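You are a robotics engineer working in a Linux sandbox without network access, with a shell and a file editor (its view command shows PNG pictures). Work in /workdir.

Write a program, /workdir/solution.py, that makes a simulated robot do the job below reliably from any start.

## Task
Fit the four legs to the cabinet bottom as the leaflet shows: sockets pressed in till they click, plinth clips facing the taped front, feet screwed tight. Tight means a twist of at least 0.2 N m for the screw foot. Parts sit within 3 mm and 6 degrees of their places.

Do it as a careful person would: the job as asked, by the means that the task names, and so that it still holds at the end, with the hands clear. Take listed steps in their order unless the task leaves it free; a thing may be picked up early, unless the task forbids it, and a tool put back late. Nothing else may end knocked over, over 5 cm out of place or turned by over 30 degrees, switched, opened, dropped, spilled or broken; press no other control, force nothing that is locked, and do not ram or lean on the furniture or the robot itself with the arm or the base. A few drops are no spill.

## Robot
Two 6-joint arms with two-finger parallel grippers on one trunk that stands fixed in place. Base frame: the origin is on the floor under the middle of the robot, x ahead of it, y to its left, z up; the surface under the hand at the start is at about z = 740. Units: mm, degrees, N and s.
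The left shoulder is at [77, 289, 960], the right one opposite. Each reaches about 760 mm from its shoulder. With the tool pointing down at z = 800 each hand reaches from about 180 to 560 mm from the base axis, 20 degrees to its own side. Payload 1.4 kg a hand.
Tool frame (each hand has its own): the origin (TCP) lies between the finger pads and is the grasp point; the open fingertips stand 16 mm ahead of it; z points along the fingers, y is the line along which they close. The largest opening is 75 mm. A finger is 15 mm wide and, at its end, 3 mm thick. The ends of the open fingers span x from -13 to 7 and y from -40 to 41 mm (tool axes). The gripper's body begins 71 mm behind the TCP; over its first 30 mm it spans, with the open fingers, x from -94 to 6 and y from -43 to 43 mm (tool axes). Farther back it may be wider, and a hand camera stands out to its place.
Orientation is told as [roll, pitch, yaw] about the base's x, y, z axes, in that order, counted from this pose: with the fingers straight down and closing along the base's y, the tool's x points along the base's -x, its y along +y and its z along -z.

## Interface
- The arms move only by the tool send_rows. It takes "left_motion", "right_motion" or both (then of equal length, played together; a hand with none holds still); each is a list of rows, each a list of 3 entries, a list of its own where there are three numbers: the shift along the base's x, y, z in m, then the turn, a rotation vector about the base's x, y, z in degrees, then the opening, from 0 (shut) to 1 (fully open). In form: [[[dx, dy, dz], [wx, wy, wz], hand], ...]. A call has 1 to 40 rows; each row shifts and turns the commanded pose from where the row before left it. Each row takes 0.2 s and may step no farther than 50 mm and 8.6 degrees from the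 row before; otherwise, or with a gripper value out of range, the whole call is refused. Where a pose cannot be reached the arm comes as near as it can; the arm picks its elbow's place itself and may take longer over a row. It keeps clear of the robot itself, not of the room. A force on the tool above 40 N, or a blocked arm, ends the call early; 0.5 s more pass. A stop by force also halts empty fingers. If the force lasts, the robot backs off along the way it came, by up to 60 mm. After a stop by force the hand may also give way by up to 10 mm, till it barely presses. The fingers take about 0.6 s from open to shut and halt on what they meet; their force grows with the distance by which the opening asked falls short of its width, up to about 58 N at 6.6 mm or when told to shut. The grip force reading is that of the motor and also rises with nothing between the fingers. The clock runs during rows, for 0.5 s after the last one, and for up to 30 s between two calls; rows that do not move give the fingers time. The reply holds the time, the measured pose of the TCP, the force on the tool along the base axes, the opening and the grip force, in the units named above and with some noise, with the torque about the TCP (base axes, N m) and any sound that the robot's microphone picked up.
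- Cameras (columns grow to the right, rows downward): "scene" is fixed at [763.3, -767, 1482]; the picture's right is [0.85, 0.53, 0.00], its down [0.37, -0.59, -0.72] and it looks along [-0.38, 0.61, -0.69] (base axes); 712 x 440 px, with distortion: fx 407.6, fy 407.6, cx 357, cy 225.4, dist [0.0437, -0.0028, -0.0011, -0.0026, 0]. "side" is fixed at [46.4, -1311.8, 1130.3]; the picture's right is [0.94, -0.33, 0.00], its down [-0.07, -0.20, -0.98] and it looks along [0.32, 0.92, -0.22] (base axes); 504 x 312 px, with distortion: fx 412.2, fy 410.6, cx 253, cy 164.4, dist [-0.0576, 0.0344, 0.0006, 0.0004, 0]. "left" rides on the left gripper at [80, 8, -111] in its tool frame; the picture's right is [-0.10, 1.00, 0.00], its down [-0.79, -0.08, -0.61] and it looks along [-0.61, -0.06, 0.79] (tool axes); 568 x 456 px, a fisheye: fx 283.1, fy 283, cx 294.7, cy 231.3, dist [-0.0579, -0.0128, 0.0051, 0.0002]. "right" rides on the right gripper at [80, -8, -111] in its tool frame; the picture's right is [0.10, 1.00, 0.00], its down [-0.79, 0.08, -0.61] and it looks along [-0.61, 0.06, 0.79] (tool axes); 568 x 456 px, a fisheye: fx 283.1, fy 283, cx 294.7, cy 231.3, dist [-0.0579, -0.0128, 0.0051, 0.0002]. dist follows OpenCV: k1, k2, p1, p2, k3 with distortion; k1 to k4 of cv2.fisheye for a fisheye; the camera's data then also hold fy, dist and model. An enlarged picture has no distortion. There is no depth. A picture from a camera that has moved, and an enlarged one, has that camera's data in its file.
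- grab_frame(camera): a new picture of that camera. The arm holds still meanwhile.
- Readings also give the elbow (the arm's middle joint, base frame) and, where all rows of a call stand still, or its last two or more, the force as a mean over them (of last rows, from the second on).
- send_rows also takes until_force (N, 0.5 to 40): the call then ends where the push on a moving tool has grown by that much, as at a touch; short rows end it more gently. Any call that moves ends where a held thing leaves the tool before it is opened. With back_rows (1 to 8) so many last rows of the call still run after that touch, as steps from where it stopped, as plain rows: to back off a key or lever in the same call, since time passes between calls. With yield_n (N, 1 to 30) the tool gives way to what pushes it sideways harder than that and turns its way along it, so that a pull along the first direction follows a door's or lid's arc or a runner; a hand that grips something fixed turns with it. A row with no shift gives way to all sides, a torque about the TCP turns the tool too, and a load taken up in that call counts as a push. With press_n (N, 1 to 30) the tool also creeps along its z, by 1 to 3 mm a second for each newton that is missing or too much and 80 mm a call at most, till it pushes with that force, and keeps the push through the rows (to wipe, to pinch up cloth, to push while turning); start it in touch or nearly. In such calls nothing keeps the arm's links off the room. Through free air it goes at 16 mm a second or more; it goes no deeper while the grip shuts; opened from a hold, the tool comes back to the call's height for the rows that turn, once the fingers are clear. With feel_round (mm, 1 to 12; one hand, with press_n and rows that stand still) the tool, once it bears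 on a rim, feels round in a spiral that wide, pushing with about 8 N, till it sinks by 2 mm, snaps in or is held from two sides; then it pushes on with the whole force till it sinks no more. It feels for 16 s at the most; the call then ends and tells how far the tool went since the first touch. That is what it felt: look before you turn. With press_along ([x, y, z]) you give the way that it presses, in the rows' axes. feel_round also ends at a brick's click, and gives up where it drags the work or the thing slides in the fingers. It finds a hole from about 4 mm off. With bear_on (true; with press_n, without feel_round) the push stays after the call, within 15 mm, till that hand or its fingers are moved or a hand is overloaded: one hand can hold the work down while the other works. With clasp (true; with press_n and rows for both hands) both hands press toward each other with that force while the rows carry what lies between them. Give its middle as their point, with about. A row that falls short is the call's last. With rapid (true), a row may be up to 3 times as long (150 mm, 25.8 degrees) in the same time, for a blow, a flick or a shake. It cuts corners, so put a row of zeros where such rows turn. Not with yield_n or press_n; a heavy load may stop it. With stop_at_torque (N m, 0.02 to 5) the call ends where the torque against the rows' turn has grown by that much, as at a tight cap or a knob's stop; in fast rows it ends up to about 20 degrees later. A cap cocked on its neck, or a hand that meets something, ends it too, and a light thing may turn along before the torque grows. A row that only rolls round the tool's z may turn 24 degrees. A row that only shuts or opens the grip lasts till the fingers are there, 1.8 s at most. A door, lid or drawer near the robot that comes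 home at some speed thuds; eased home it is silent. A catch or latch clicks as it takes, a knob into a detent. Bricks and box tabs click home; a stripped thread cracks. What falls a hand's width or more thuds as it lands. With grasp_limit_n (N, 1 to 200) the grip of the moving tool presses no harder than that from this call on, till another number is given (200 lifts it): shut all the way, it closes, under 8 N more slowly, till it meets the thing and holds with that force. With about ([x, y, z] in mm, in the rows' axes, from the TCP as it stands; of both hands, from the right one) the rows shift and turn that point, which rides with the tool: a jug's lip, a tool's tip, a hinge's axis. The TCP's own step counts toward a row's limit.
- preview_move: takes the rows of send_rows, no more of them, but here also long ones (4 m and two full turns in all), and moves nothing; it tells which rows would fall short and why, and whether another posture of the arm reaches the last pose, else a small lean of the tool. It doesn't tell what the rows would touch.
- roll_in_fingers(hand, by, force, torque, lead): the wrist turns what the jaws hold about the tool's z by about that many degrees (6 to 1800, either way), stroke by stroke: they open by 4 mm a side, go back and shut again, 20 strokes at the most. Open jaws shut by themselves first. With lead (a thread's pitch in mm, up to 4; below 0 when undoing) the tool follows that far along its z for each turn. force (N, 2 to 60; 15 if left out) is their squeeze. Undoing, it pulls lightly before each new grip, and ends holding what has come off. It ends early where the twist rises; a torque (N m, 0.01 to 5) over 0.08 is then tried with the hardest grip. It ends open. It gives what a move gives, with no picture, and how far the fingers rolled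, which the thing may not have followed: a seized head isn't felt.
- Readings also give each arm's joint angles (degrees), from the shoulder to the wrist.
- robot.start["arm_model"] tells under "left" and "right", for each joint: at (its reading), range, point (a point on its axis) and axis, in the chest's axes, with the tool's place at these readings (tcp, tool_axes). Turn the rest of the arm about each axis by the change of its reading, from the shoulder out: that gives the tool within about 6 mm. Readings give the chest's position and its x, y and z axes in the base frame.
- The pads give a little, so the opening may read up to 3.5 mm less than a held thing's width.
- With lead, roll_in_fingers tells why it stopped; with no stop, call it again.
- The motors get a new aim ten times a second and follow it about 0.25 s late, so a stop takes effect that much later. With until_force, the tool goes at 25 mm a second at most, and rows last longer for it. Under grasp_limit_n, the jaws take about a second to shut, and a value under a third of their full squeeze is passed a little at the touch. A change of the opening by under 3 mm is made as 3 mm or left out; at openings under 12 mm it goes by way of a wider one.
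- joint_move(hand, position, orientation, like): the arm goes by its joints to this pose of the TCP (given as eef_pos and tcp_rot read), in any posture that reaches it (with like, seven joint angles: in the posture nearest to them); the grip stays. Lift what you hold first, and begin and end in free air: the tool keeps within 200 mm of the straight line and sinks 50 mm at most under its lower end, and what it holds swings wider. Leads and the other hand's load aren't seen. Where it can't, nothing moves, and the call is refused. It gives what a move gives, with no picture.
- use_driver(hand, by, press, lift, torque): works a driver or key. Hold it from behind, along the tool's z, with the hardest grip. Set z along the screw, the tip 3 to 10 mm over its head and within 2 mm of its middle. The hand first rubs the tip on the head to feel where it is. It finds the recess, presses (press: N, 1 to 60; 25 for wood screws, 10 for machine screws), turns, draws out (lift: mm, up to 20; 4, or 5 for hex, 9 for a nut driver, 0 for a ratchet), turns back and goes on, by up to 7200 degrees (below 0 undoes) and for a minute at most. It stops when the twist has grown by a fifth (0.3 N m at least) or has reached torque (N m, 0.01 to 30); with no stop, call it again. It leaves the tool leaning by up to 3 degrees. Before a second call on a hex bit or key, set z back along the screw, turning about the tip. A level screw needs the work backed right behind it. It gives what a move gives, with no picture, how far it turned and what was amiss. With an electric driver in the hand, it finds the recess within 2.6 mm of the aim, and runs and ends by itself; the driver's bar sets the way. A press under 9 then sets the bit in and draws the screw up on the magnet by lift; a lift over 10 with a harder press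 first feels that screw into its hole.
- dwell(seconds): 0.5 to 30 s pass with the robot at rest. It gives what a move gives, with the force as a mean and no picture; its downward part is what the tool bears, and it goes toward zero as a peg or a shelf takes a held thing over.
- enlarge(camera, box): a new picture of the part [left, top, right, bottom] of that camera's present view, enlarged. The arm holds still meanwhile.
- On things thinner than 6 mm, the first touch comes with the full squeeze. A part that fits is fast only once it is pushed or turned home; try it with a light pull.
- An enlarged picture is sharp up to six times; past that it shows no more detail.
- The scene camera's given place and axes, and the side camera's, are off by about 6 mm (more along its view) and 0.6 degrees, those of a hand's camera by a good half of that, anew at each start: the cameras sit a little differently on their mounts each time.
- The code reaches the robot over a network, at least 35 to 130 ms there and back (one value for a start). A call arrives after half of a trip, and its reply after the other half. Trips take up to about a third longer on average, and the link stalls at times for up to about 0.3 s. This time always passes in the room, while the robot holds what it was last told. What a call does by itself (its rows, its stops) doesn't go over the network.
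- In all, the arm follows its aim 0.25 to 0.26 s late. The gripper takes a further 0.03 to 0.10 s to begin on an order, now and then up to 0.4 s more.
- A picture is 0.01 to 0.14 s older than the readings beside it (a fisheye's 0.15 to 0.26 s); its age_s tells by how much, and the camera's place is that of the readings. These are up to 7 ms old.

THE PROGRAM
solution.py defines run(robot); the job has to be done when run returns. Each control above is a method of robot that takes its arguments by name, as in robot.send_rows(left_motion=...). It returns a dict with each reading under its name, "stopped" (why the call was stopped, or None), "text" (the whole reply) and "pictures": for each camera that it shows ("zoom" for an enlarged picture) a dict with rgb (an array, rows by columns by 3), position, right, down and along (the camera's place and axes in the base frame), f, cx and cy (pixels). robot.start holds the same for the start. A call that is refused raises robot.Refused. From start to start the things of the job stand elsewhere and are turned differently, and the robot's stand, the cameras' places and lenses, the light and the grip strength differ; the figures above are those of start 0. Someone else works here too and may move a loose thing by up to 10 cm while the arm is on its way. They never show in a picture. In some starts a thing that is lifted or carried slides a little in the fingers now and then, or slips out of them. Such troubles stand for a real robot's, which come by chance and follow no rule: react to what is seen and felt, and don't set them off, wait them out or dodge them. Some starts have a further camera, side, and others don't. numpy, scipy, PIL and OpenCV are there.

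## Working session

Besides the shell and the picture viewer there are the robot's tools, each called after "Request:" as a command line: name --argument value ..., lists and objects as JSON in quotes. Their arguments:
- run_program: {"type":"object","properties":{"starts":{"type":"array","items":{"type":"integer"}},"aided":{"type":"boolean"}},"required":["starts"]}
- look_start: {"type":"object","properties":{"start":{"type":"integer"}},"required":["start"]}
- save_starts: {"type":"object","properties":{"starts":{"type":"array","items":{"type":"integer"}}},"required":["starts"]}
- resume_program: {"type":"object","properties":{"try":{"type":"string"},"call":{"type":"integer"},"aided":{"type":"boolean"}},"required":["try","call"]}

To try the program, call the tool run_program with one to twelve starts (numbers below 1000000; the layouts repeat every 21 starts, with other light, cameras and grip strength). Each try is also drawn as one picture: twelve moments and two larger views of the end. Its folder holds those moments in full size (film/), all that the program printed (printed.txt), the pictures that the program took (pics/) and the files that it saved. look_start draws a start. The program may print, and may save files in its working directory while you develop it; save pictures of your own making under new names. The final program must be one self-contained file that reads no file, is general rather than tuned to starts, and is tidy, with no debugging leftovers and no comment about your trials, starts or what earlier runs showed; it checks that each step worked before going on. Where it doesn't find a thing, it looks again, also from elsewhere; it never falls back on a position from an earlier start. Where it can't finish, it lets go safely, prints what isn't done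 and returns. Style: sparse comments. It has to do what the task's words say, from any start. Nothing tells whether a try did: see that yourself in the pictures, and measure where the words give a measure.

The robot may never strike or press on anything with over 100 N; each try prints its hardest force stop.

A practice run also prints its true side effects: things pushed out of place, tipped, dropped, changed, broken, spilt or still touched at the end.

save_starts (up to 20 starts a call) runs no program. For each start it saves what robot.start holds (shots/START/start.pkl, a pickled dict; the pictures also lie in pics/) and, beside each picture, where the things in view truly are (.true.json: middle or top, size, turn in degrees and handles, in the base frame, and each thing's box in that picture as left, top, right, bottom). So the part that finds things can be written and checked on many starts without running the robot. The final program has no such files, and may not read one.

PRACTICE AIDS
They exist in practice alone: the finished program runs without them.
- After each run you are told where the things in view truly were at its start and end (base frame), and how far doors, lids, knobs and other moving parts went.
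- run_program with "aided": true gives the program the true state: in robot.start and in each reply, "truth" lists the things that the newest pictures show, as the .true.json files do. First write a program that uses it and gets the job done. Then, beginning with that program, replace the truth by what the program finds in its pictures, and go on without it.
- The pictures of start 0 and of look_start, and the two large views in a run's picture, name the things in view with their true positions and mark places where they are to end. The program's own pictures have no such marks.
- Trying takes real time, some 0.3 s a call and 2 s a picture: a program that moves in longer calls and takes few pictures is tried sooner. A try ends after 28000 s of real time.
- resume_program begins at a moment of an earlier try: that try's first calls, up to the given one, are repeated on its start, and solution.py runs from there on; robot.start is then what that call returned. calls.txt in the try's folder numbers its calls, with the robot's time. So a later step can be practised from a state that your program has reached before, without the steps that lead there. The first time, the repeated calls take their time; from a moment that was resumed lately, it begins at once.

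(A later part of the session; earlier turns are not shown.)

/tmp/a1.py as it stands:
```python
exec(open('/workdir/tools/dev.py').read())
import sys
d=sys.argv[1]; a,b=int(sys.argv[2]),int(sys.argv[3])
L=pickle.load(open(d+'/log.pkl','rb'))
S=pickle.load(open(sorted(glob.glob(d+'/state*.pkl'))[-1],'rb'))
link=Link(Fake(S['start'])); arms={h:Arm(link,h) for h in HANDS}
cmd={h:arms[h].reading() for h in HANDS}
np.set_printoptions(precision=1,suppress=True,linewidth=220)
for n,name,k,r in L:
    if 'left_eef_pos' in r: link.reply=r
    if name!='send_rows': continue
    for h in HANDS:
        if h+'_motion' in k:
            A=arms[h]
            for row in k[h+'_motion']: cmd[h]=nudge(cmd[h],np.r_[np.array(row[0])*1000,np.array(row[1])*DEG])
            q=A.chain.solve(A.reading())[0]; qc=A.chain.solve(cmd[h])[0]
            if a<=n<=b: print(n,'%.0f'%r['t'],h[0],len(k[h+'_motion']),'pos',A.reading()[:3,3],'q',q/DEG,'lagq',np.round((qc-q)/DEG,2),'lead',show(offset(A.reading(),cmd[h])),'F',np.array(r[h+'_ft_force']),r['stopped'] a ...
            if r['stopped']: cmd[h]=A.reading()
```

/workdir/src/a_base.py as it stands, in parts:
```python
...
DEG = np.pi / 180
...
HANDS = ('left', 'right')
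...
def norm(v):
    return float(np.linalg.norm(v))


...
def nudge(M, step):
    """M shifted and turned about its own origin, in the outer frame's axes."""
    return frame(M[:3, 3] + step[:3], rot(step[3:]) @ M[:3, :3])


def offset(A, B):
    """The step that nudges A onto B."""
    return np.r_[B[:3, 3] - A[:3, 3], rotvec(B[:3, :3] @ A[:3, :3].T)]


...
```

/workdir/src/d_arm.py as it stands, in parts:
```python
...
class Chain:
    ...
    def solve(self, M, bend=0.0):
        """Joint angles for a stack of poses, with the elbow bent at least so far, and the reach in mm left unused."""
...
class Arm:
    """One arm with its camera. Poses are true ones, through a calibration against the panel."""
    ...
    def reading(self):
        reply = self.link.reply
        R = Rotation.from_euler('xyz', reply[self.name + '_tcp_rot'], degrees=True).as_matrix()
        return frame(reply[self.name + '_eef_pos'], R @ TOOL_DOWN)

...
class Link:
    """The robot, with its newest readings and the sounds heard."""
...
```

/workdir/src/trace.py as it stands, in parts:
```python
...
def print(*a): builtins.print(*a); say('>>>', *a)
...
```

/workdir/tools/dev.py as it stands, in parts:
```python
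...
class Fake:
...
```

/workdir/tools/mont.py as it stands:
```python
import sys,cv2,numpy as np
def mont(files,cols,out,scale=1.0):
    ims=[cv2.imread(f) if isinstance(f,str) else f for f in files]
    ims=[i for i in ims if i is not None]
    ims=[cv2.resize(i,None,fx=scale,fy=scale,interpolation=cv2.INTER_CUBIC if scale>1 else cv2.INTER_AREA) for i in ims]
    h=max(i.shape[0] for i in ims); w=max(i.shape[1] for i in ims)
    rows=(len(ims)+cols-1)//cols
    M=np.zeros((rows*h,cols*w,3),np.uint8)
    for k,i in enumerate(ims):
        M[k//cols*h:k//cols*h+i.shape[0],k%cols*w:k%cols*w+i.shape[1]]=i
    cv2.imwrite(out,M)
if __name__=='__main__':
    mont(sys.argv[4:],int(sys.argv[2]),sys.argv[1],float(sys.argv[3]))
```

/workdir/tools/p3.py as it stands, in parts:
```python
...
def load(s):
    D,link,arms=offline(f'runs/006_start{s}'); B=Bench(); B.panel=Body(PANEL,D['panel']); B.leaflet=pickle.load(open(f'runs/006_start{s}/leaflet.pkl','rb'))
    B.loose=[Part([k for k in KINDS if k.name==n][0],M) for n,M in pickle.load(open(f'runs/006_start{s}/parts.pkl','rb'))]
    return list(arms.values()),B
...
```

```bash
cd /workdir && python3 /tmp/a1.py runs/016_start4 1 102 | cut -c1-230 | awk 'NR%3==0 || $1>80' ; grep -n -m3 -A3 "blocked" runs/016_start4/calls.txt | cut -c1-600; python3 - <<'E'
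import pickle
L=pickle.load(open('/workdir/runs/016_start4/log.pkl','rb'))
print(L[86][3].keys()); print(L[86][3]['stopped'])
E
```

```text
4 12 l 10 pos [336.8 155.7 899.8] q [27.2 22.3 96.5 64.7 97.7 33.3] lagq [-0.1 -0.6  0.1 -0.2  0.4  0.2] lead [ 1.7  1.1  2.5 -0.  -0.8  0.3] F [ 1.9 -1.7 -0.5]  
10 20 l 8 pos [476.3 191.4 949. ] q [  9.7  12.9 102.5  29.1  73.2 -15.1] lagq [-0.1 -0.1  0.4 -0.1 -0.  -0.2] lead [-1.5  1.3 -1.8  0.1  0.2 -0. ] F [-2.7  0.8 -0.3]  
16 32 l 10 pos [313.1 202.9 942.8] q [  5.3  -8.8 124.3  55.8  50.  -89.5] lagq [-0.3 -0.2  0.2 -0.1 -0.4 -0.2] lead [ 0.2  0.2  0.6 -0.4 -0.3  0.1] F [ 0.8  0.7 -0.2]  
22 46 l 27 pos [314.9  19.8 921.1] q [ 34.6  13.3 108.6  46.2  74.9  93.2] lagq [-0.1 -0.5  0.1  0.  -0.4  0.2] lead [-0.1 -0.3  3.1 -0.5 -0.   0.2] F [ 0.2 -0.9  0.6]  
28 56 l 13 pos [321.2 302.6 938.6] q [ -1.7   8.3 105.3  66.8  88.1  -0.3] lagq [-0.2 -0.6  0.3  0.4 -0.2 -0.2] lead [-3.2  0.1  1.5 -0.3  0.2 -0.1] F [ 1.4 -1.1 -0.3]  
34 65 l 9 pos [466.7 221.4 918.2] q [ 9.8 29.2 81.  57.  93.7 25.7] lagq [ 0.3  0.4 -0.4 -0.   0.4  0.2] lead [ 1.4 -1.3 -0.8  0.3 -0.1 -0. ] F [-2.5  0.7 -0.2]  
39 90 r 8 pos [ 475.3 -236.5  923.3] q [  4.2  15.8 102.7  31.4  74.  -18. ] lagq [-0.1 -0.7  0.9 -0.7 -0.4 -0.2] lead [-1.3 -0.1  0.7  0.2 -0.5  0.3] F [2.  1.  1.1]  
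45 101 r 18 pos [ 372.2 -168.8  899.3] q [ 39.   19.1 106.4  56.  108.9 -77.2] lagq [ 0.1  0.2 -0.1  0.2  0.2 -0.4] lead [ 0.3  0.2  0.  -0.4  0.1  0.5] F [-0.8 -1.5 -0.6]  
51 114 r 20 pos [ 308.4 -213.6  959.1] q [ 28.9 -17.6 126.8  45.4 113.5  32.9] lagq [ 0.1 -0.3  0.2  0.1  0.4  0.3] lead [-0.8 -1.2  0.2 -0.2 -0.2 -0.3] F [0.4 0.5 0.5]  
57 126 r 11 pos [472.5  27.5 926.9] q [ 27.3  53.5  45.8  73.8  68.2 100.1] lagq [-0.3  0.9 -1.   0.4 -0.3 -0.3] lead [ 2.4 -1.  -2.8  0.2  0.3 -0. ] F [ 0.3 -0.5 -0.7]  
63 136 r 13 pos [ 304.8 -333.2  941.3] q [ -7.5   6.1 107.3  68.1  88.2  -8.3] lagq [-0.1 -0.2  0.2  0.1 -0.2 -0.1] lead [-1.6 -0.1  0.1  0.2  0.1 -0. ] F [3.1 0.6 0.2]  
69 145 r 9 pos [ 452.3 -261.3  917.8] q [ 5.2 25.6 86.4 55.7 94.  19.1] lagq [ 0.2  0.1 -0.8  0.4  0.5  0.2] lead [ 2.2  0.5  2.6 -0.4 -0.3 -0.1] F [ 0.3 -0.4 -0.4]  
74 163 l 14 pos [475.  267.2 829.3] q [ -5.2  23.6 120.2   4.2  55.8 -39.4] lagq [-0.1  0.5 -0.1 -0.2 -0.1  0.1] lead [ 0.6  0.4 -1.9 -0.1  0.1  0.1] F [ 1.  -1.1  0.6]  
78 168 l 2 pos [476.1 265.6 785.6] q [ -5.6  31.  122.7  -6.3  54.2 -39.3] lagq [-0.1  0.1  0.1  0.2  0.  -0. ] lead [-1.5  0.8 -1.5  0.   0.4  0.1] F [-5.5 -0.9  2.5]  
82 175 l 4 pos [568.3 -90.6 799.3] q [34.4 65.5 55.3 13.6 75.7 -8.7] lagq [-0.1 -0.7  0.1 -0.5 -0.3  0.2] lead [ 2.7 -1.5  8.4 -0.9 -0.7  0. ] F [ 3.1 -2.7 -1. ]  
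83 176 l 3 pos [570.8 -90.6 801.1] q [34.3 65.5 55.1 13.3 75.6 -8.7] lagq [-0.   0.3 -0.5 -0.2 -0.2  0.2] lead [ 1.4 -1.5  0.9 -0.4 -0.1  0. ] F [-2.4  1.6  0.4]  
84 178 l 3 pos [569.9 -91.  798.8] q [34.3 65.7 55.2 13.1 75.4 -8.7] lagq [ 0.1  0.1 -0.2 -0.  -0.   0.2] lead [-0.2 -1.3  0.3 -0.2  0.   0. ] F [-2.   1.5  0.5]  
85 179 l 5 pos [570.7 -92.7 796. ] q [34.5 66.5 54.3 13.2 75.5 -9. ] lagq [ 0.2  0.8 -0.5 -0.2 -0.1 -0.1] lead [-1.2 -2.3 -5.   0.1  0.1 -0.3] F [ 8.  -4.6  0.6]  
86 181 l 4 pos [567.9 -90.6 788. ] q [34.5 66.5 55.8 12.2 75.8 -9.1] lagq [ 0.2  4.1  0.5  8.3  1.1 -0.3] lead [-38.4  28.1 -62.7   8.1  10.    0.3] F [-6.7  4.3  7.1]  
87 183 l 4 pos [568.4 -94.  789.3] q [34.8 66.3 56.6 10.5 76.1 -9.1] lagq [-0.1  7.   2.7 13.1  1.9 -0.5] lead [ -71.6   57.8 -109.8   14.4   17.5    0.8] F [-0.9  0.9 -1.3] stopped in row 4 (left hand): the arm wa 
88 185 l 6 pos [567.9 -93.7 787.8] q [34.9 66.5 56.3 11.  76.4 -9.3] lagq [-0.1  1.1  1.2  2.   0.1  0.1] lead [-12.7  10.3 -24.1   2.4   3.5   0.3] F [-0.1 -0.4  3.9]  
89 188 l 11 pos [565.3 -88.9 828.9] q [34.7 62.5 53.6 19.2 76.3 -9.5] lagq [-0.2 -0.9 -0.5 -0.4 -0.3  0. ] lead [ 5.2 -2.3 14.3 -1.2 -1.4 -0.1] F [0.3 0.3 0.8]  
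91 194 l 25 pos [289.2 486.9 973.8] q [-39.6  10.4  94.1  70.8  88.5  -3.2] lagq [ 0.1 -1.8 -0.   0.5  0.1  0.3] lead [-1.6 -1.8  8.8  0.9 -1.   0.2] F [1.3 0.5 0. ]  
92 198 r 20 pos [569.5 -98.1 825.7] q [22.9 51.8 67.2 32.3 96.9 10.2] lagq [ 0.   0.5  0.  -0.1 -0.1  0. ] lead [-0.9  0.2 -4.8 -0.   0.4  0. ] F [-0.2  0.8  0.9]  
94 200 r 3 pos [ 571.6 -100.4  826.5] q [22.6 51.8 67.2 32.1 97.1 10.3] lagq [-0.1 -0.5 -0.1  0.1 -0.3  0. ] lead [ 1.3  0.6  4.9  0.5 -0.4  0. ] F [4.7 1.8 0.7]  
95 202 r 8 pos [569.4 -99.8 782.8] q [22.7 55.3 70.9 25.2 96.5  9.5] lagq [-0.2  0.5 -0.3  0.  -0.6 -0.2] lead [-0.2 -0.1 -3.5  0.3  0.5  0.3] F [3. 0. 1.]  
96 204 r 2 pos [ 569.  -100.3  782.1] q [22.7 55.4 70.8 25.4 96.5  9.3] lagq [-0.2  0.4 -0.1 -0.2 -0.7  0. ] lead [ 0.2  0.4 -2.8  0.5  0.3  0.1] F [-2.5 -0.8  0.5]  
97 205 r 4 pos [ 564.7 -100.8  779.1] q [22.7 55.4 71.2 25.7 96.   9.1] lagq [-0.1  6.1  2.9  6.6 -1.3 -0.1] lead [-64.5 -23.8 -70.1  -4.9  14.9   0.4] F [-1.3 -1.1 13.1]  
98 207 r 4 pos [568.7 -99.3 780. ] q [22.6 55.4 71.4 24.5 96.1  9.3] lagq [-0.1  7.9  4.3 10.1 -2.1 -0.5] lead [-95.2 -34.4 -90.4  -6.9  21.3   1. ] F [4.6 1.7 0.2] stopped in row 4 (right hand): the arm w snap
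99 210 r 11 pos [ 561.2 -102.5  822.2] q [22.6 51.1 68.8 33.  96.   9.2] lagq [-0.1 -0.4 -1.6  0.   0.1  0.1] lead [ 8.9  2.8 12.4  0.7 -1.8 -0.1] F [-0.2  0.1 -0.2]  
101 215 r 19 pos [ 256.9 -450.6  974.1] q [-37.6   2.  103.6  71.9  88.6  -3.8] lagq [ 1.  -0.8 -0.9  0.2 -0.1  1.4] lead [ 5.6  3.   7.  -0.8 -1.3 -0.4] F [ 5.8 -2.5  2.5]  
102 218 l 14 pos [482.5 355.7 828.7] q [ -9.   38.5  87.3  42.4  82.4 -14.2] lagq [ 0.1 -1.4  1.1 -0.7 -0.3  0.4] lead [ 0.2 -2.2  6.  -0.2 -1.1  0.2] F [0.6 0.6 1. ]  
dict_keys(['stopped', 't', 'left_eef_pos', 'left_tcp_rot', 'left_ft_force', 'left_ft_torque', 'left_gripper_width', 'left_grip_force', 'left_joint angles', 'left_elbow', 'right_eef_pos', 'right_tcp_rot', 'right_ft_force', 'right_ft_torque', 'right_gripper_width', 'right_grip_force', 'right_joint angles', 'right_elbow', "left joints allow a turn about the tool's z of", 'chest position', 'chest axes', 'stops so far', 'stopped in row 4 (left hand)', 'truth'])
stopped in row 4 (left hand): the arm was blocked; the commanded pose is now the measured one
```

```bash
cd /workdir && cat > /tmp/a2.py <<'E'
exec(open('/workdir/tools/dev.py').read())
np.set_printoptions(precision=1,suppress=True,linewidth=220)
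out=[]
for d in sorted(glob.glob('runs/016_start*')):
    L=pickle.load(open(d+'/log.pkl','rb'))
    S=pickle.load(open(sorted(glob.glob(d+'/state*.pkl'))[-1],'rb'))
    link=Link(Fake(S['start'])); arms={h:Arm(link,h) for h in HANDS}
    cmd={h:arms[h].reading() for h in HANDS}; dirty={h:0 for h in HANDS}; prev={h:arms[h].reading() for h in HANDS}
    for n,name,k,r in L:
        if 'left_eef_pos' in r: link.reply=r
        if name!='send_rows': continue
        for h in HANDS:
            if h+'_motion' in k:
                A=arms[h]; per=[]
                for row in k[h+'_motion']:
                    cmd[h]=nudge(cmd[h],np.r_[np.array(row[0])*1000,np.array(row[1])*DEG]); per.append(norm(offset(prev[h],cmd[h])[:3]))
                ref=prev[h] if r['stopped'] else A.reading()
                o=offset(ref,cmd[h]); q=A.chain.solve(ref)[0]; qc=A.chain.solve(cmd[h])[0]
                if norm(o[:3])>88 and dirty[h]==0 : out.append((norm(o[:3]),'%s %d %s lead %.0f %.1f lagq %s F %s %s %s rows %s'%(d[-7:],n,h[0],norm(o[:3]),norm(o[3:])/DEG,(qc-q)/DEG,np.array(r[h+'_ft_force']),r['stopped'] and r['stopped'][:17] or '',r.get('heard') or '',np.round(per))))
                if r['stopped']: cmd[h]=A.reading(); dirty[h]=1
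                elif dirty[h] and len(per)>8 and norm(o[:3])<25 and abs(np.array(r[h+'_ft_force'])).max()<8: cmd[h]=A.reading(); dirty[h]=0
                prev[h]=A.reading()
for o in sorted(out): print(o[1])
E
python3 /tmp/a2.py; grep -h -m2 -A12 "blocked" runs/00[789]*/printed.txt | cut -c1-300 | head -40
```

```text
start19 99 r lead 89 14.4 lagq [-0.   6.6  3.1  4.6 -0.1  0.6] F [-0.2  0.3 19.6]  snap rows [77. 85. 93. 93.]
_start4 173 l lead 91 17.3 lagq [ 0.5  5.8  1.8  9.4  4.  -0.5] F [-5.9  5.  18.9]  snap rows [89. 92. 94. 94.]
start19 146 l lead 92 13.7 lagq [ 0.2  8.5  1.6  3.6  0.2 -0.1] F [ 0.9 -3.1 19.6]  snap rows [80. 88. 96. 96.]
start19 125 l lead 92 13.1 lagq [ 0.1  7.7  3.2  2.2  0.  -0.1] F [ 0.6  0.  20.4]  snap rows [80. 88. 96. 96.]
_start4 127 l lead 93 13.6 lagq [ 0.1  5.7  4.5  3.4 -1.1  0.4] F [ 3.  -1.8 15.8]   rows [72. 84. 96. 96.]
start17 183 l lead 97 18.5 lagq [1.  5.1 3.2 8.8 6.1 1.2] F [-0.2  1.2 14.8]  snap rows [ 76.  90. 103. 103.]
_start4 97 r lead 98 15.6 lagq [-0.1  6.1  2.9  6.6 -1.3 -0.1] F [-1.3 -1.1 13.1]   rows [ 37.  70. 103. 103.]
_start0 166 l lead 103 15.3 lagq [0.3 8.3 3.5 3.3 1.9 0.8] F [-0.5  0.9 20.8]   rows [ 87.  96. 106. 106.]
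start13 281 l lead 103 14.7 lagq [ 0.1  4.8  2.9  7.2 -0.6  0.7] F [ 6.8 -4.9  7.8]   rows [ 49.  80. 110. 110.]
_start0 116 r lead 104 17.0 lagq [-0.   6.7  4.   6.3 -0.5 -0.4] F [-0.2  0.6 19.3]  snap rows [ 90. 100. 109. 109.]
_start4 145 l lead 106 15.3 lagq [0.6 7.2 5.  3.  0.9 0.4] F [-0.7 -0.3 19.8]  snap rows [ 93. 101. 110. 110.]
start17 161 r lead 109 17.0 lagq [ 0.2  5.   4.5  7.4  3.  -0.3] F [-2.9  0.2 13.5]   rows [ 80.  97. 114. 114.]
_start0 89 l lead 111 17.9 lagq [ 0.2  6.9  4.2  6.8 -0.1  0.5] F [-5.3  1.9 18.9]  snap rows [ 96. 106. 116. 116.]
_start4 418 l lead 115 20.7 lagq [  0.2   5.3   4.2  -0.7 -19.2   1.2] F [-3.7  3.2 17.7]   rows [ 33.  35.  38.  41.  44.  47.  50.  53.  56.  59.  61.  64.  67.  70.  73.  76.  79.  82.  85.  88.  91.  94.  97. 100. 103. 106. 109. 111. 114. 117. 117.]
_start4 128 l lead 117 17.4 lagq [ 0.3  7.3  5.4  4.7 -1.4  0.4] F [-0.8 -0.2 20.4]  snap rows [103. 113. 122. 122.]
_start4 415 l lead 118 20.1 lagq [ -1.    6.4   5.    0.9 -15.9  -0. ] F [-3.6 -1.4 18.2]   rows [ 52.  64.  75.  87.  99. 110. 122. 122.]
_start0 167 l lead 120 17.4 lagq [0.3 9.6 4.5 2.9 2.1 0.8] F [-0.9  1.6 25.3]   rows [110. 116. 123. 123.]
_start7 101 r lead 127 19.5 lagq [ 0.1  6.6  3.7  8.6  5.6 -0.3] F [ 2.3 -0.5  0.1] stopped in row 4   rows [ 90. 109. 127. 127.]
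start13 293 r lead 128 20.2 lagq [-0.3  6.9  3.2 10.   1.8 -0.2] F [0.8 0.1 0.2] stopped in row 4   rows [ 47.  88. 128. 128.]
_start7 157 l lead 129 20.2 lagq [-0.3  6.6  3.4 10.1 -2.5  0.3] F [-0.9  0.3 -0.8] stopped in row 4   rows [ 92. 111. 129. 129.]
_start7 366 l lead 131 18.0 lagq [ 0.3  7.   5.1  5.3  4.5 -0. ] F [-6.9  2.3 15.6]   rows [ 53.  96. 137. 137.]
start17 104 l lead 131 20.3 lagq [-0.1  6.7  3.6  9.9 -2.1  0.5] F [ 1.5 -0.6 -0.2] stopped in row 4   rows [ 95. 113. 131. 131.]
_start7 331 l lead 131 19.1 lagq [-0.2  7.9  2.9  7.9  4.5 -0.3] F [-11.9   3.2  17. ]   rows [ 53.  96. 139. 139.]
_start4 98 r lead 132 21.3 lagq [-0.1  7.9  4.4  8.9 -2.  -0.3] F [4.6 1.7 0.2] stopped in row 4  snap rows [110. 121. 132. 132.]
_start0 168 l lead 132 19.6 lagq [ 0.2 10.7  4.8  3.8  2.3  0.7] F [-1.2 -0.9 26.4]   rows [126. 132. 138. 138.]
start19 87 l lead 133 20.7 lagq [ 0.2  6.5  4.2  9.9 -1.  -0.3] F [-0.1  0.1 -0.2] stopped in row 4   rows [ 96. 115. 133. 133.]
_start7 241 l lead 136 20.7 lagq [0.2 8.7 1.6 9.7 5.2 0.2] F [-3.1  1.   0.2] stopped in row 4   rows [ 54.  95. 136. 136.]
_start7 346 l lead 137 20.3 lagq [-0.2  8.8  2.   8.9  4.9  0. ] F [-4.3  1.2  1. ] stopped in row 4   rows [ 52.  95. 137. 137.]
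_start7 273 l lead 137 20.9 lagq [0.1 8.5 2.1 9.6 4.6 0.4] F [-1.4  1.  -0.7] stopped in row 4   rows [ 52.  95. 137. 137.]
_start7 377 l lead 137 20.7 lagq [ 0.1  8.8  1.4 10.   5.3 -0.4] F [-1.6  0.3  0.2] stopped in row 4   rows [ 52.  95. 137. 137.]
_start7 321 l lead 137 20.5 lagq [0.2 8.5 2.4 8.9 4.6 0.3] F [-3.9  1.8 -0.3] stopped in row 4   rows [ 53.  96. 137. 137.]
_start7 356 l lead 137 20.2 lagq [-0.   9.   1.6  9.2  4.9 -0.4] F [-4.3  1.4  0.9] stopped in row 4   rows [ 53.  96. 137. 137.]
_start7 175 l lead 138 21.1 lagq [-0.2  8.8  1.7 10.5 -1.3 -0.5] F [-0.2  0.3  0. ] stopped in row 4   rows [ 55.  97. 138. 138.]
_start7 166 l lead 138 21.6 lagq [ 0.   8.8  1.3 11.2 -1.9 -0.5] F [-0.9  0.5 -0.1] stopped in row 4   rows [ 55.  97. 138. 138.]
start13 85 l lead 138 21.4 lagq [-0.2  7.3  3.  11.1  0.1 -0.2] F [-1.7  0.8 -1.1] stopped in row 4   rows [ 99. 118. 138. 138.]
_start7 221 l lead 138 20.8 lagq [-0.   7.8  3.3  9.1  5.7 -0.2] F [-3.2  0.3  0.4] stopped in row 4   rows [ 53.  96. 138. 138.]
_start7 253 l lead 138 21.4 lagq [ 0.1  8.6  2.  10.   4.9  0.5] F [-3.8  1.3  1.3] stopped in row 4   rows [ 54.  96. 138. 138.]
_start7 291 l lead 138 21.2 lagq [-0.1  8.4  2.3  9.9  4.5  0.3] F [-2.7  0.5 -0.3] stopped in row 4   rows [ 53.  96. 138. 138.]
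_start7 387 l lead 139 20.9 lagq [ 0.   8.8  1.5 10.1  5.6 -0.5] F [-2.9  1.7  1.1] stopped in row 4   rows [ 52.  96. 139. 139.]
_start7 311 l lead 139 20.9 lagq [-0.1  9.1  1.3 10.1  4.8 -0.3] F [-3.   0.6  0.1] stopped in row 4   rows [ 53.  97. 139. 139.]
_start7 231 l lead 139 21.6 lagq [ 0.   8.4  2.2 10.4  4.6  0.3] F [-1.4  0.6 -0.7] stopped in row 4   rows [ 54.  97. 139. 139.]
_start7 118 r lead 139 21.0 lagq [ 0.1  9.5  0.6 10.1  5.1  0.5] F [ 3.1  0.  -0.1] stopped in row 4   rows [ 54.  97. 139. 139.]
start13 302 r lead 139 20.8 lagq [ 0.2  8.9  2.2  9.7  2.  -0.3] F [0.5 0.6 0.2] stopped in row 4   rows [ 57.  98. 139. 139.]
_start7 185 l lead 140 21.5 lagq [ 0.2  9.   1.5 10.9 -0.9 -0.4] F [-1.1  1.1  0.3] stopped in row 4   rows [ 56.  98. 140. 140.]
_start7 407 l lead 140 20.7 lagq [-0.1  9.5  0.9  9.7  5.2 -0.1] F [-4.9  1.2  1.6] stopped in row 4   rows [ 54.  98. 140. 140.]
_start7 282 l lead 140 21.3 lagq [-0.   8.8  1.9  9.8  4.9  0.3] F [-3.2  0.7  0.3] stopped in row 4   rows [ 54.  98. 140. 140.]
_start7 263 l lead 140 21.6 lagq [0.3 8.2 2.9 9.7 5.1 0.5] F [-2.8 -0.1  0.5] stopped in row 4   rows [ 54.  98. 140. 140.]
_start7 301 l lead 141 21.1 lagq [ 0.2  8.7  2.2  9.8  4.8 -0.3] F [-4.7  1.3  0. ] stopped in row 4   rows [ 55.  98. 141. 141.]
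_start7 397 l lead 141 20.8 lagq [ 0.   8.9  1.9  9.5  5.4 -0.3] F [-2.9  0.9  0. ] stopped in row 4   rows [ 54.  98. 141. 141.]
_start4 87 l lead 141 21.7 lagq [ 0.2  6.7  3.5 11.5  2.2 -0.5] F [-0.9  0.9 -1.3] stopped in row 4   rows [100. 120. 141. 141.]
_start7 204 l lead 141 21.2 lagq [ 0.2  8.4  3.1  9.6 -1.1 -0.6] F [-2.2  1.3 -0.7] stopped in row 4   rows [ 55.  99. 141. 141.]
start13 193 l lead 142 21.3 lagq [ 0.2  8.2  2.2 10.9  0.4  0.2] F [-10.2   2.4  17. ]   rows [ 59. 105. 150. 150.]
_start7 195 l lead 142 21.5 lagq [ 0.2  9.2  1.8 10.5 -1.  -0.1] F [-1.8  2.1  0.8] stopped in row 4   rows [ 56. 100. 142. 142.]
_start0 104 l lead 143 21.8 lagq [ 0.   6.7  4.3 10.9 -0.8  0.6] F [ 2.  -1.  -0.4] stopped in row 4   rows [104. 124. 143. 143.]
start13 144 l lead 144 21.6 lagq [ 0.2  9.   1.8 10.8  0.7  0.1] F [-2.1  2.6  0.2] stopped in row 4   rows [ 56. 101. 144. 144.]
start13 134 l lead 147 22.1 lagq [ 0.3  8.6  2.6 10.9  0.7 -0.1] F [-0.4  0.2 -1.1] stopped in row 4   rows [ 57. 103. 147. 147.]
start13 118 l lead 148 22.8 lagq [ 0.3  9.6  0.7 12.4  0.7  0.2] F [-2.9  1.5 -0.1] stopped in row 4   rows [ 57. 103. 148. 148.]
_start7 128 r lead 148 22.3 lagq [ 0.1  9.3  1.6 10.7  5.6 -0.2] F [ 0.3 -0.7  0.2] stopped in row 4   rows [ 59. 104. 148. 148.]
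start13 213 l lead 149 22.7 lagq [ 0.   9.   1.6 12.1  0.1 -0.1] F [-1.2  0.9 -0.5] stopped in row 4   rows [ 59. 105. 149. 149.]
start13 174 l lead 149 22.6 lagq [ 0.5  9.3  1.1 12.2  1.1  0.1] F [ 0.3 -1.  -0.3] stopped in row 4   rows [ 59. 105. 149. 149.]
start13 94 l lead 150 22.7 lagq [ 0.1  8.8  2.5 11.5  0.5  0.1] F [-2.   1.4  0.8] stopped in row 4   rows [ 59. 105. 150. 150.]
start13 154 l lead 150 22.6 lagq [ 0.3  8.6  2.4 11.6  0.6 -0.3] F [ 0.3 -0.3 -0.1] stopped in row 5   rows [ 34.  58. 105. 150. 150.]
start13 183 l lead 150 23.0 lagq [ 0.2  9.4  0.8 12.7  0.2 -0.1] F [-1.2  1.3  0.7] stopped in row 4   rows [ 59. 105. 150. 150.]
start17 162 r lead 150 23.6 lagq [ 0.1  7.9  4.9 10.6  4.3 -0.4] F [ 1.8  0.8 -2.2] stopped in row 4  snap rows [123. 137. 150. 150.]
start13 257 l lead 151 23.1 lagq [ 0.4  9.1  1.5 12.5  0.7  0.3] F [-1.8  0.7  0.7] stopped in row 5   rows [ 35.  59. 105. 151. 151.]
start17 114 l lead 151 22.9 lagq [ 0.   8.8  2.6 11.6 -1.8  0.3] F [ 1.6 -0.8 -0.2] stopped in row 4   rows [ 60. 106. 151. 151.]
start13 223 l lead 152 22.7 lagq [ 0.3  9.1  1.9 11.6  0.6 -0.4] F [ 0.2  0.4 -0.6] stopped in row 4   rows [ 60. 107. 152. 152.]
start17 123 l lead 152 23.2 lagq [ 0.2  9.   2.1 12.2 -1.3  0.2] F [ 2.8 -1.8 -0.6] stopped in row 5  snap rows [ 35.  59. 106. 152. 152.]
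_start0 169 l lead 152 22.4 lagq [ 0.4 13.   5.   4.1  2.6  0.6] F [ 0.7 -0.6  1.5] stopped in row 4  snap rows [139. 146. 152. 152.]
start13 104 l lead 153 23.0 lagq [ 0.3  8.7  3.1 11.2  0.6  0.1] F [-1.2  1.2  0.4] stopped in row 5   rows [ 36.  60. 107. 153. 153.]
start13 204 l lead 154 23.0 lagq [ 0.3  9.4  1.6 11.9  0.6 -0.2] F [-0.4  0.1  0.4] stopped in row 5   rows [ 35.  60. 107. 154. 154.]
start13 243 l lead 155 23.2 lagq [ 0.3  9.6  1.4 12.2  0.3  0.1] F [-1.   1.6  1. ] stopped in row 6   rows [ 36.  61.  85. 109. 155. 155.]
start13 282 l lead 161 23.1 lagq [ 0.2  8.6  2.9 11.6 -1.6  0.5] F [-6.2  5.3  0.4] stopped in row 4   rows [123. 142. 161. 161.]
start13 194 l lead 172 25.3 lagq [ 0.2 11.   1.9 12.4  1.  -0.1] F [-5.7  2.   0. ] stopped in row 4   rows [152. 162. 172. 172.]
_start7 367 l lead 174 25.1 lagq [ 0.3 10.9  3.6  9.9  6.8 -0.3] F [-16.7   3.   -0.3] stopped in row 4   rows [145. 160. 174. 174.]
_start7 332 l lead 175 26.4 lagq [-0.  11.7  1.7 12.5  6.8 -0.6] F [-12.9   1.2  -0.2] stopped in row 4   rows [146. 161. 175. 175.]
```

```bash
cd /workdir && python3 - <<'E'
import pickle
for s,ns in ((7,[100,101,330,331,332,365,366,367]),(13,[192,193,194,242,243]),(0,[166,167,168,169])):
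    L=pickle.load(open('/workdir/runs/016_start%d/log.pkl'%s,'rb'))
    for n in ns:
        a,b=L[n-2],L[n-1]; k=b[2]; rows=k.get('left_motion') or k.get('right_motion')
        print(s,n,b[1],rows and len(rows),'dt %.2f'%(b[3]['t']-a[3]['t']),b[3]['stopped'] and b[3]['stopped'][:50],b[3].get('stops so far'))
E
grep -l "blocked" runs/00*/calls.txt runs/01[0-5]*/calls.txt runs/00*/*.txt 2>/dev/null | sort -u | head; head -c 600 runs/016_start7/calls.txt; cat src/e3.py | head -50
```

```text
7 100 send_rows 4 dt 1.50 None None
7 101 send_rows 4 dt 1.90 stopped in row 4 (right hand): the arm was blocked 1
7 330 send_rows 2 dt 1.80 None 21
7 331 send_rows 4 dt 1.40 None 21
7 332 send_rows 4 dt 1.90 stopped in row 4 (left hand): the arm was blocked; 22
7 365 send_rows 2 dt 1.20 None 24
7 366 send_rows 4 dt 1.40 None 24
7 367 send_rows 4 dt 2.00 stopped in row 4 (left hand): the arm was blocked; 25
13 192 send_rows 2 dt 1.60 None 9
13 193 send_rows 4 dt 1.30 None 9
13 194 send_rows 4 dt 1.90 stopped in row 4 (left hand): the arm was blocked; 10
13 242 send_rows 2 dt 1.60 None 14
13 243 send_rows 6 dt 2.30 stopped in row 6 (left hand): the arm was blocked; 15
0 166 send_rows 4 dt 1.40 None 1
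0 167 send_rows 4 dt 1.30 None 1
0 168 send_rows 4 dt 1.40 None 1
0 169 send_rows 4 dt 1.30 stopped in row 4 (left hand): the arm was blocked; 2
runs/008_start0/dev.txt
1 2.4 s send_rows
2 6.3 s send_rows
3 6.4 s grab_frame
4 12.8 s send_rows
5 12.9 s grab_frame
6 16.6 s send_rows
7 16.8 s grab_frame
8 19.6 s send_rows
9 19.7 s grab_frame
10 22.9 s send_rows
11 23.1 s grab_frame
12 26.2 s send_rows
13 26.3 s grab_frame
14 30.2 s send_rows
15 30.3 s grab_frame
16 33.4 s send_rows
17 33.5 s grab_frame
18 36.8 s send_rows
19 37.0 s grab_frame
20 43.4 s send_rows
21 43.5 s grab_frame
22 48.0 s send_rows
23 48.1 s grab_frame
24 52.2 s send_rows
25 52.4 s grab_frame
26 56.0 s send_rows
27 56.1 s grab_frame
28 59.5 s send_rows
29 59.6 s grab_frame
30 62.8 s send_rowdef run(robot):
    link = Link(robot); arms = {h: Arm(link, h) for h in HANDS}; out = {h: [] for h in HANDS}
    def hop(arm, q):
        path = np.linspace(arm.q, q, 9)[1:]
        low = min(min(M[2, 3], (M @ arm.camera)[2, 3]) for M in map(arm.pose_at, path))
        if low < 880:
            mid = arm.joints_for(tool_pose((380, arm.side * 200, 960), -arm.side * .3, .15))[0]; path = [mid, q]
        r = arm.sweep(path, wait=3)
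        if r['stopped']: say('stopped', r['stopped'])
    def park(arm): hop(arm, arm.joints_for(tool_pose((290, arm.side * 420, 980), arm.side * .4, .1))[0])
    for a in arms.values(): a.opening = 75; park(a)
    panel = None
    for arm in arms.values():
        hop(arm, arm.joints_for(tool_pose((440, arm.side * 90, 990), -arm.side * 30 * DEG, 15 * DEG))[0])
        v = arm.look(); b = v.raw[..., 2]
        v.balance(white_gain(v.raw[b >= np.percentile(b, 92)]))
        P = find_panel(v)
        if panel is None: panel = Body(PANEL, P)
        v.pose = panel.pose @ inv(P) @ v.pose
        share, H = sight_panel(v, panel, rough=True)
        G = apply(panel.pose, np.stack([*np.meshgrid(np.arange(-80, 81, 20), np.arange(-100, 101, 20)), np.zeros((11, 9))], -1))
        uv, seen = v.project(G); seen[seen] = ~v.hidden(G[seen], ())
        arm.gain = white_gain(v.colours(uv, v.raw)[seen].astype(float))
        say(arm.name, 'first', share, P[:3, 3], yaw_of(P) / DEG, arm.gain)
        arm.calibrate(v, H); out[arm.name].append(('cal', thin(v), share, H))
        for q in panel_poses(arm, panel, 11):
            hop(arm, q); v = arm.look(); p0 = v.pose
            share, H = sight_panel(v, panel)
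            d = offset(p0 @ inv(arm.camera), v.pose @ inv(arm.camera))
            say((q / DEG).round(), '%.2f' % share, d[:3], d[3:] / DEG)
            if share > .7: arm.calibrate(v, H)
            out[arm.name].append(('cal', thin(v), share, H))
        dx, dy = panel.pose[:2, 3] - (480, 0)
        for x, y, z, hd, t in ((430, 190, 930, 55, 15), (330, 320, 940, 0, 0), (420, 470, 930, -50, 15), (530, 400, 910, -15, 32), (540, 250, 910, 15, 32)):
            M = tool_pose((x + .7 * dx, arm.side * y + dy, z), arm.side * hd * DEG, t * DEG)
            while arm.joints_for(M)[1] < 5: M = frame((-10, 0, 0)) @ M
            hop(arm, arm.joints_for(M)[0]); out[arm.name].append(('survey', thin(arm.look()), 0, None))
        park(arm)
    save(out=out, panel=panel.pose, arms={h: dict(errors=a.errors, gain=a.gain, mount=a.mount) for h, a in arms.items()}, start={k: v for k, v in robot.start.items()})
```

```bash
cd /workdir && cat > /tmp/a3.py <<'E'
exec(open('/workdir/tools/dev.py').read())
import sys
d=sys.argv[1]; a,b=int(sys.argv[2]),int(sys.argv[3])
L=pickle.load(open(d+'/log.pkl','rb'))
S=pickle.load(open(sorted(glob.glob(d+'/state*.pkl'))[-1],'rb'))
link=Link(Fake(S['start'])); arms={h:Arm(link,h) for h in HANDS}
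cmd={h:arms[h].reading() for h in HANDS}; last={}
np.set_printoptions(precision=2,suppress=True,linewidth=220)
for n,name,k,r in L:
    if 'left_eef_pos' in r: link.reply=r
    if name!='send_rows': continue
    for h in HANDS:
        if h+'_motion' in k:
            A=arms[h]
            for row in k[h+'_motion']: cmd[h]=nudge(cmd[h],np.r_[np.array(row[0])*1000,np.array(row[1])*DEG])
            q=A.chain.solve(A.reading())[0]; qc=A.chain.solve(cmd[h])[0]
            if a<=n<=b and h in last: print(n,h[0],len(k[h+'_motion']),A.reading()[:3,3].round(1),'dc',(qc-last[h][1])/DEG,'dq',(q-last[h][0])/DEG,'lag',(qc-q)/DEG)
            last[h]=q,qc
            if r['stopped']: cmd[h]=A.reading()
E
grep -n "seat\|sink" runs/016_start19/dev.txt runs/016_start0/dev.txt | cut -c1-150 | head -24; python3 /tmp/a3.py runs/016_start0 80 88;  python3 /tmp/a3.py runs/016_start19 80 86
```

```text
runs/016_start19/dev.txt:14:  82  160  seat [0.  0.7 0.1 0.  0.  0.1] 0.93 [-0.   0.6  0.3  0.1  0.   0.1]
runs/016_start19/dev.txt:15:  86  165  sink True [ 0.3 -0.2 13.4 -0.1  0.3  0.1] -> [-1.4  0.5  2.8  0.4 -0.5 -0.3] calls 2 F[ 2.2 -2.   9.5] T-0.03 w
runs/016_start19/dev.txt:37: 111  214  seat [ 0.7 -0.   0.1  0.   0.  -0. ] 0.96 [ 0.6  0.   0.3 -0.1  0.  -0. ]
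runs/016_start19/dev.txt:38: 123  236  sink True [-2.6  1.2 10.1  0.3  0.5  0.2] -> [ 0.5 -3.4  4.2 -0.6 -0.2 -0.6] calls 3 F[ 2.1 -1.1  9.4] T-0.02 w
runs/016_start19/dev.txt:51: 136  259  seat [ 1.7 -0.8  0.3  0.   0.  -0.4] 0.92 [ 2.5 -1.4  0.5  0.  -0.1 -0.4]
runs/016_start19/dev.txt:52: 144  270  sink True [ 0.4 -0.1 14.1  0.1  0.2  0. ] -> [-1.5 -0.7  4.   0.2  0.2 -0.2] calls 2 F[ 3.8 -4.7  6.7] T-0.03 w
runs/016_start19/dev.txt:65: 157  294  seat [ 2.8 -0.9  0.2  0.   0.  -0.4] 0.88 [ 2.2 -1.5  0.5 -0.1 -0.1 -0.4]
runs/016_start19/dev.txt:66: 164  303  sink True [-0.2  0.1 12.8  0.2  0.5 -0.3] -> [ 0.5 -0.2  5.   0.4 -0.2  0.1] calls 2 F[-0.9  1.6  8.3] T-0.09 w
runs/016_start19/dev.txt:79: 178  330  seat [ 1.  -1.   0.8  0.   0.  -0.2] 0.95 [ 1.2 -0.8  0.8  0.3 -0.4 -0.2]
runs/016_start19/dev.txt:80: 186  341  sink True [ 0.4 -0.1 27.6 -0.1 -0.1  0.2] -> [-0.9  0.1 10.5  0.  -0.  -0.1] calls 1 F[-5.  -2.3  0.4] T0.03 w3
runs/016_start0/dev.txt:14:  82  164  seat [ 0.8 -1.1 -1.   0.   0.  -0.3] 0.95 [ 0.3 -0.6 -0.6 -0.2  0.  -0.3]
runs/016_start0/dev.txt:15:  87  171  sink True [ 0.1  0.3 12.8  0.  -0.1 -0. ] -> [-2.1  0.6  6.1 -0.1 -0.1  0. ] calls 2 F[ 4.2 -2.3  8.5] T0.01 w37
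runs/016_start0/dev.txt:28: 100  197  seat [-1.4  1.1  0.1  0.   0.   0.1] 0.94 [-1.5  0.9 -0.1  0.  -0.2  0.1]
runs/016_start0/dev.txt:29: 103  201  sink True [-0.1  0.1 13.   0.3  0.1 -0.3] -> [-1.5  0.9  3.4  0.2  0.1 -0.3] calls 2 F[0.  1.2 8.9] T-0.20 w37.1
runs/016_start0/dev.txt:51: 128  251  seat [ 0.7 -1.1  1.2  0.   0.   0.2] 0.90 [ 1.1 -0.8  1.2 -0.   0.   0.2]
runs/016_start0/dev.txt:52: 140  273  sink True [ 0.5 -0.7 16.  -0.1 -0.6 -0.2] -> [-0.5 -1.1  5.1 -0.4 -0.1 -0.3] calls 3 F[ 2.5 -1.3  8.6] T-0.04 w3
runs/016_start0/dev.txt:65: 154  299  seat [ 0.2 -0.7  0.3  0.   0.  -0.2] 0.88 [ 0.5 -1.1  0.2  0.1  0.1 -0.2]
runs/016_start0/dev.txt:66: 164  312  sink True [-1.8  2.2 12.3  0.7  0.1 -0.2] -> [-0.2  0.3  6.9  0.1  0.   0.1] calls 1 F[-1.4  0.   3.1] T-0.02 w3
80 l 5 [457.3 257.7 810.4] dc [ 0.49 -4.74 -2.49  6.47 -0.61 -0.02] dq [ 0.24 -3.74 -2.14  6.35 -0.47  0.2 ] lag [ 0.13 -0.71 -0.29  0.18 -0.23 -0.07]
81 l 15 [552.9  97.4 809.5] dc [ 13.05  27.42 -45.8   16.99 -17.46 -38.47] dq [ 13.15  26.49 -46.37  17.61 -17.37 -38.33] lag [ 0.03  0.22  0.29 -0.43 -0.32 -0.22]
83 l 5 [553.1  96.4 790.9] dc [ 0.21  1.16  2.31 -4.19  0.88  1.2 ] dq [ 0.17  0.93  2.79 -4.42  0.44  0.78] lag [ 0.07  0.45 -0.2  -0.2   0.12  0.21]
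84 l 3 [555.8  94.8 790.7] dc [ 0.07  0.1  -0.62 -0.   -0.    0.  ] dq [ 0.03  0.32 -0.45 -0.38 -0.05 -0.01] lag [ 0.11  0.23 -0.37  0.18  0.17  0.22]
85 l 3 [553.8  95.6 789.9] dc [-0.   -1.23  1.    0.   -0.   -0.  ] dq [ 0.01 -0.08  0.25  0.24 -0.   -0.04] lag [ 0.11 -0.92  0.38 -0.06  0.17  0.25]
86 l 5 [553.2  96.3 787.1] dc [-0.19  1.79  0.5  -1.38 -0.43  0.06] dq [-0.05 -0.06  0.82 -0.85 -0.    0.06] lag [-0.03  0.94  0.06 -0.59 -0.25  0.26]
87 l 4 [551.9  96.8 783.2] dc [0.03 2.31 2.22 3.52 0.06 0.1 ] dq [-0.02  0.02  0.9  -0.9  -0.07  0.07] lag [ 0.01  3.23  1.39  3.83 -0.13  0.29]
88 l 4 [549.5  97.  780.1] dc [-0.02  2.22  2.16  1.09 -0.07  0.13] dq [ 0.09  0.1   0.46 -0.16  0.07  0.13] lag [-0.1   5.34  3.08  5.08 -0.27  0.29]
80 l 5 [500.7 342.8 815.4] dc [-0.11 -4.85 -2.08  6.2  -0.57 -0.12] dq [ 0.08 -4.   -1.84  6.32 -0.46 -0.26] lag [ 0.06 -0.51 -0.14 -0.14 -0.08  0.27]
81 l 20 [ 512.3 -116.2  809.6] dc [ 41.69  30.3  -51.36   7.87 -22.45 -34.97] dq [ 41.68  29.72 -51.41   7.78 -22.48 -34.72] lag [ 0.08  0.07 -0.09 -0.04 -0.05  0.01]
83 l 3 [ 513.9 -117.5  803.3] dc [ 0.12  0.65  1.2  -2.37  0.84  0.53] dq [-0.    0.63  0.5  -1.64  0.13  0.33] lag [ 0.2   0.09  0.61 -0.78  0.65  0.21]
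84 l 3 [ 513.3 -117.5  799.6] dc [ 0.04  0.32 -0.13  0.   -0.    0.  ] dq [ 0.05  0.3   0.24 -0.41  0.03 -0.01] lag [ 0.19  0.12  0.24 -0.37  0.62  0.22]
85 l 5 [ 513.9 -116.4  793.7] dc [ 0.1   0.73  1.19 -1.95  0.22 -0.63] dq [ 0.06  0.06  1.55 -2.08  0.5  -0.53] lag [ 0.23  0.79 -0.12 -0.24  0.33  0.12]
86 l 4 [ 511.3 -116.9  789. ] dc [-0.04  3.18  2.78  6.05 -0.69 -0.39] dq [ 0.24  0.12  0.83 -0.8   0.1  -0.16] lag [-0.05  3.84  1.84  6.61 -0.45 -0.11]
```

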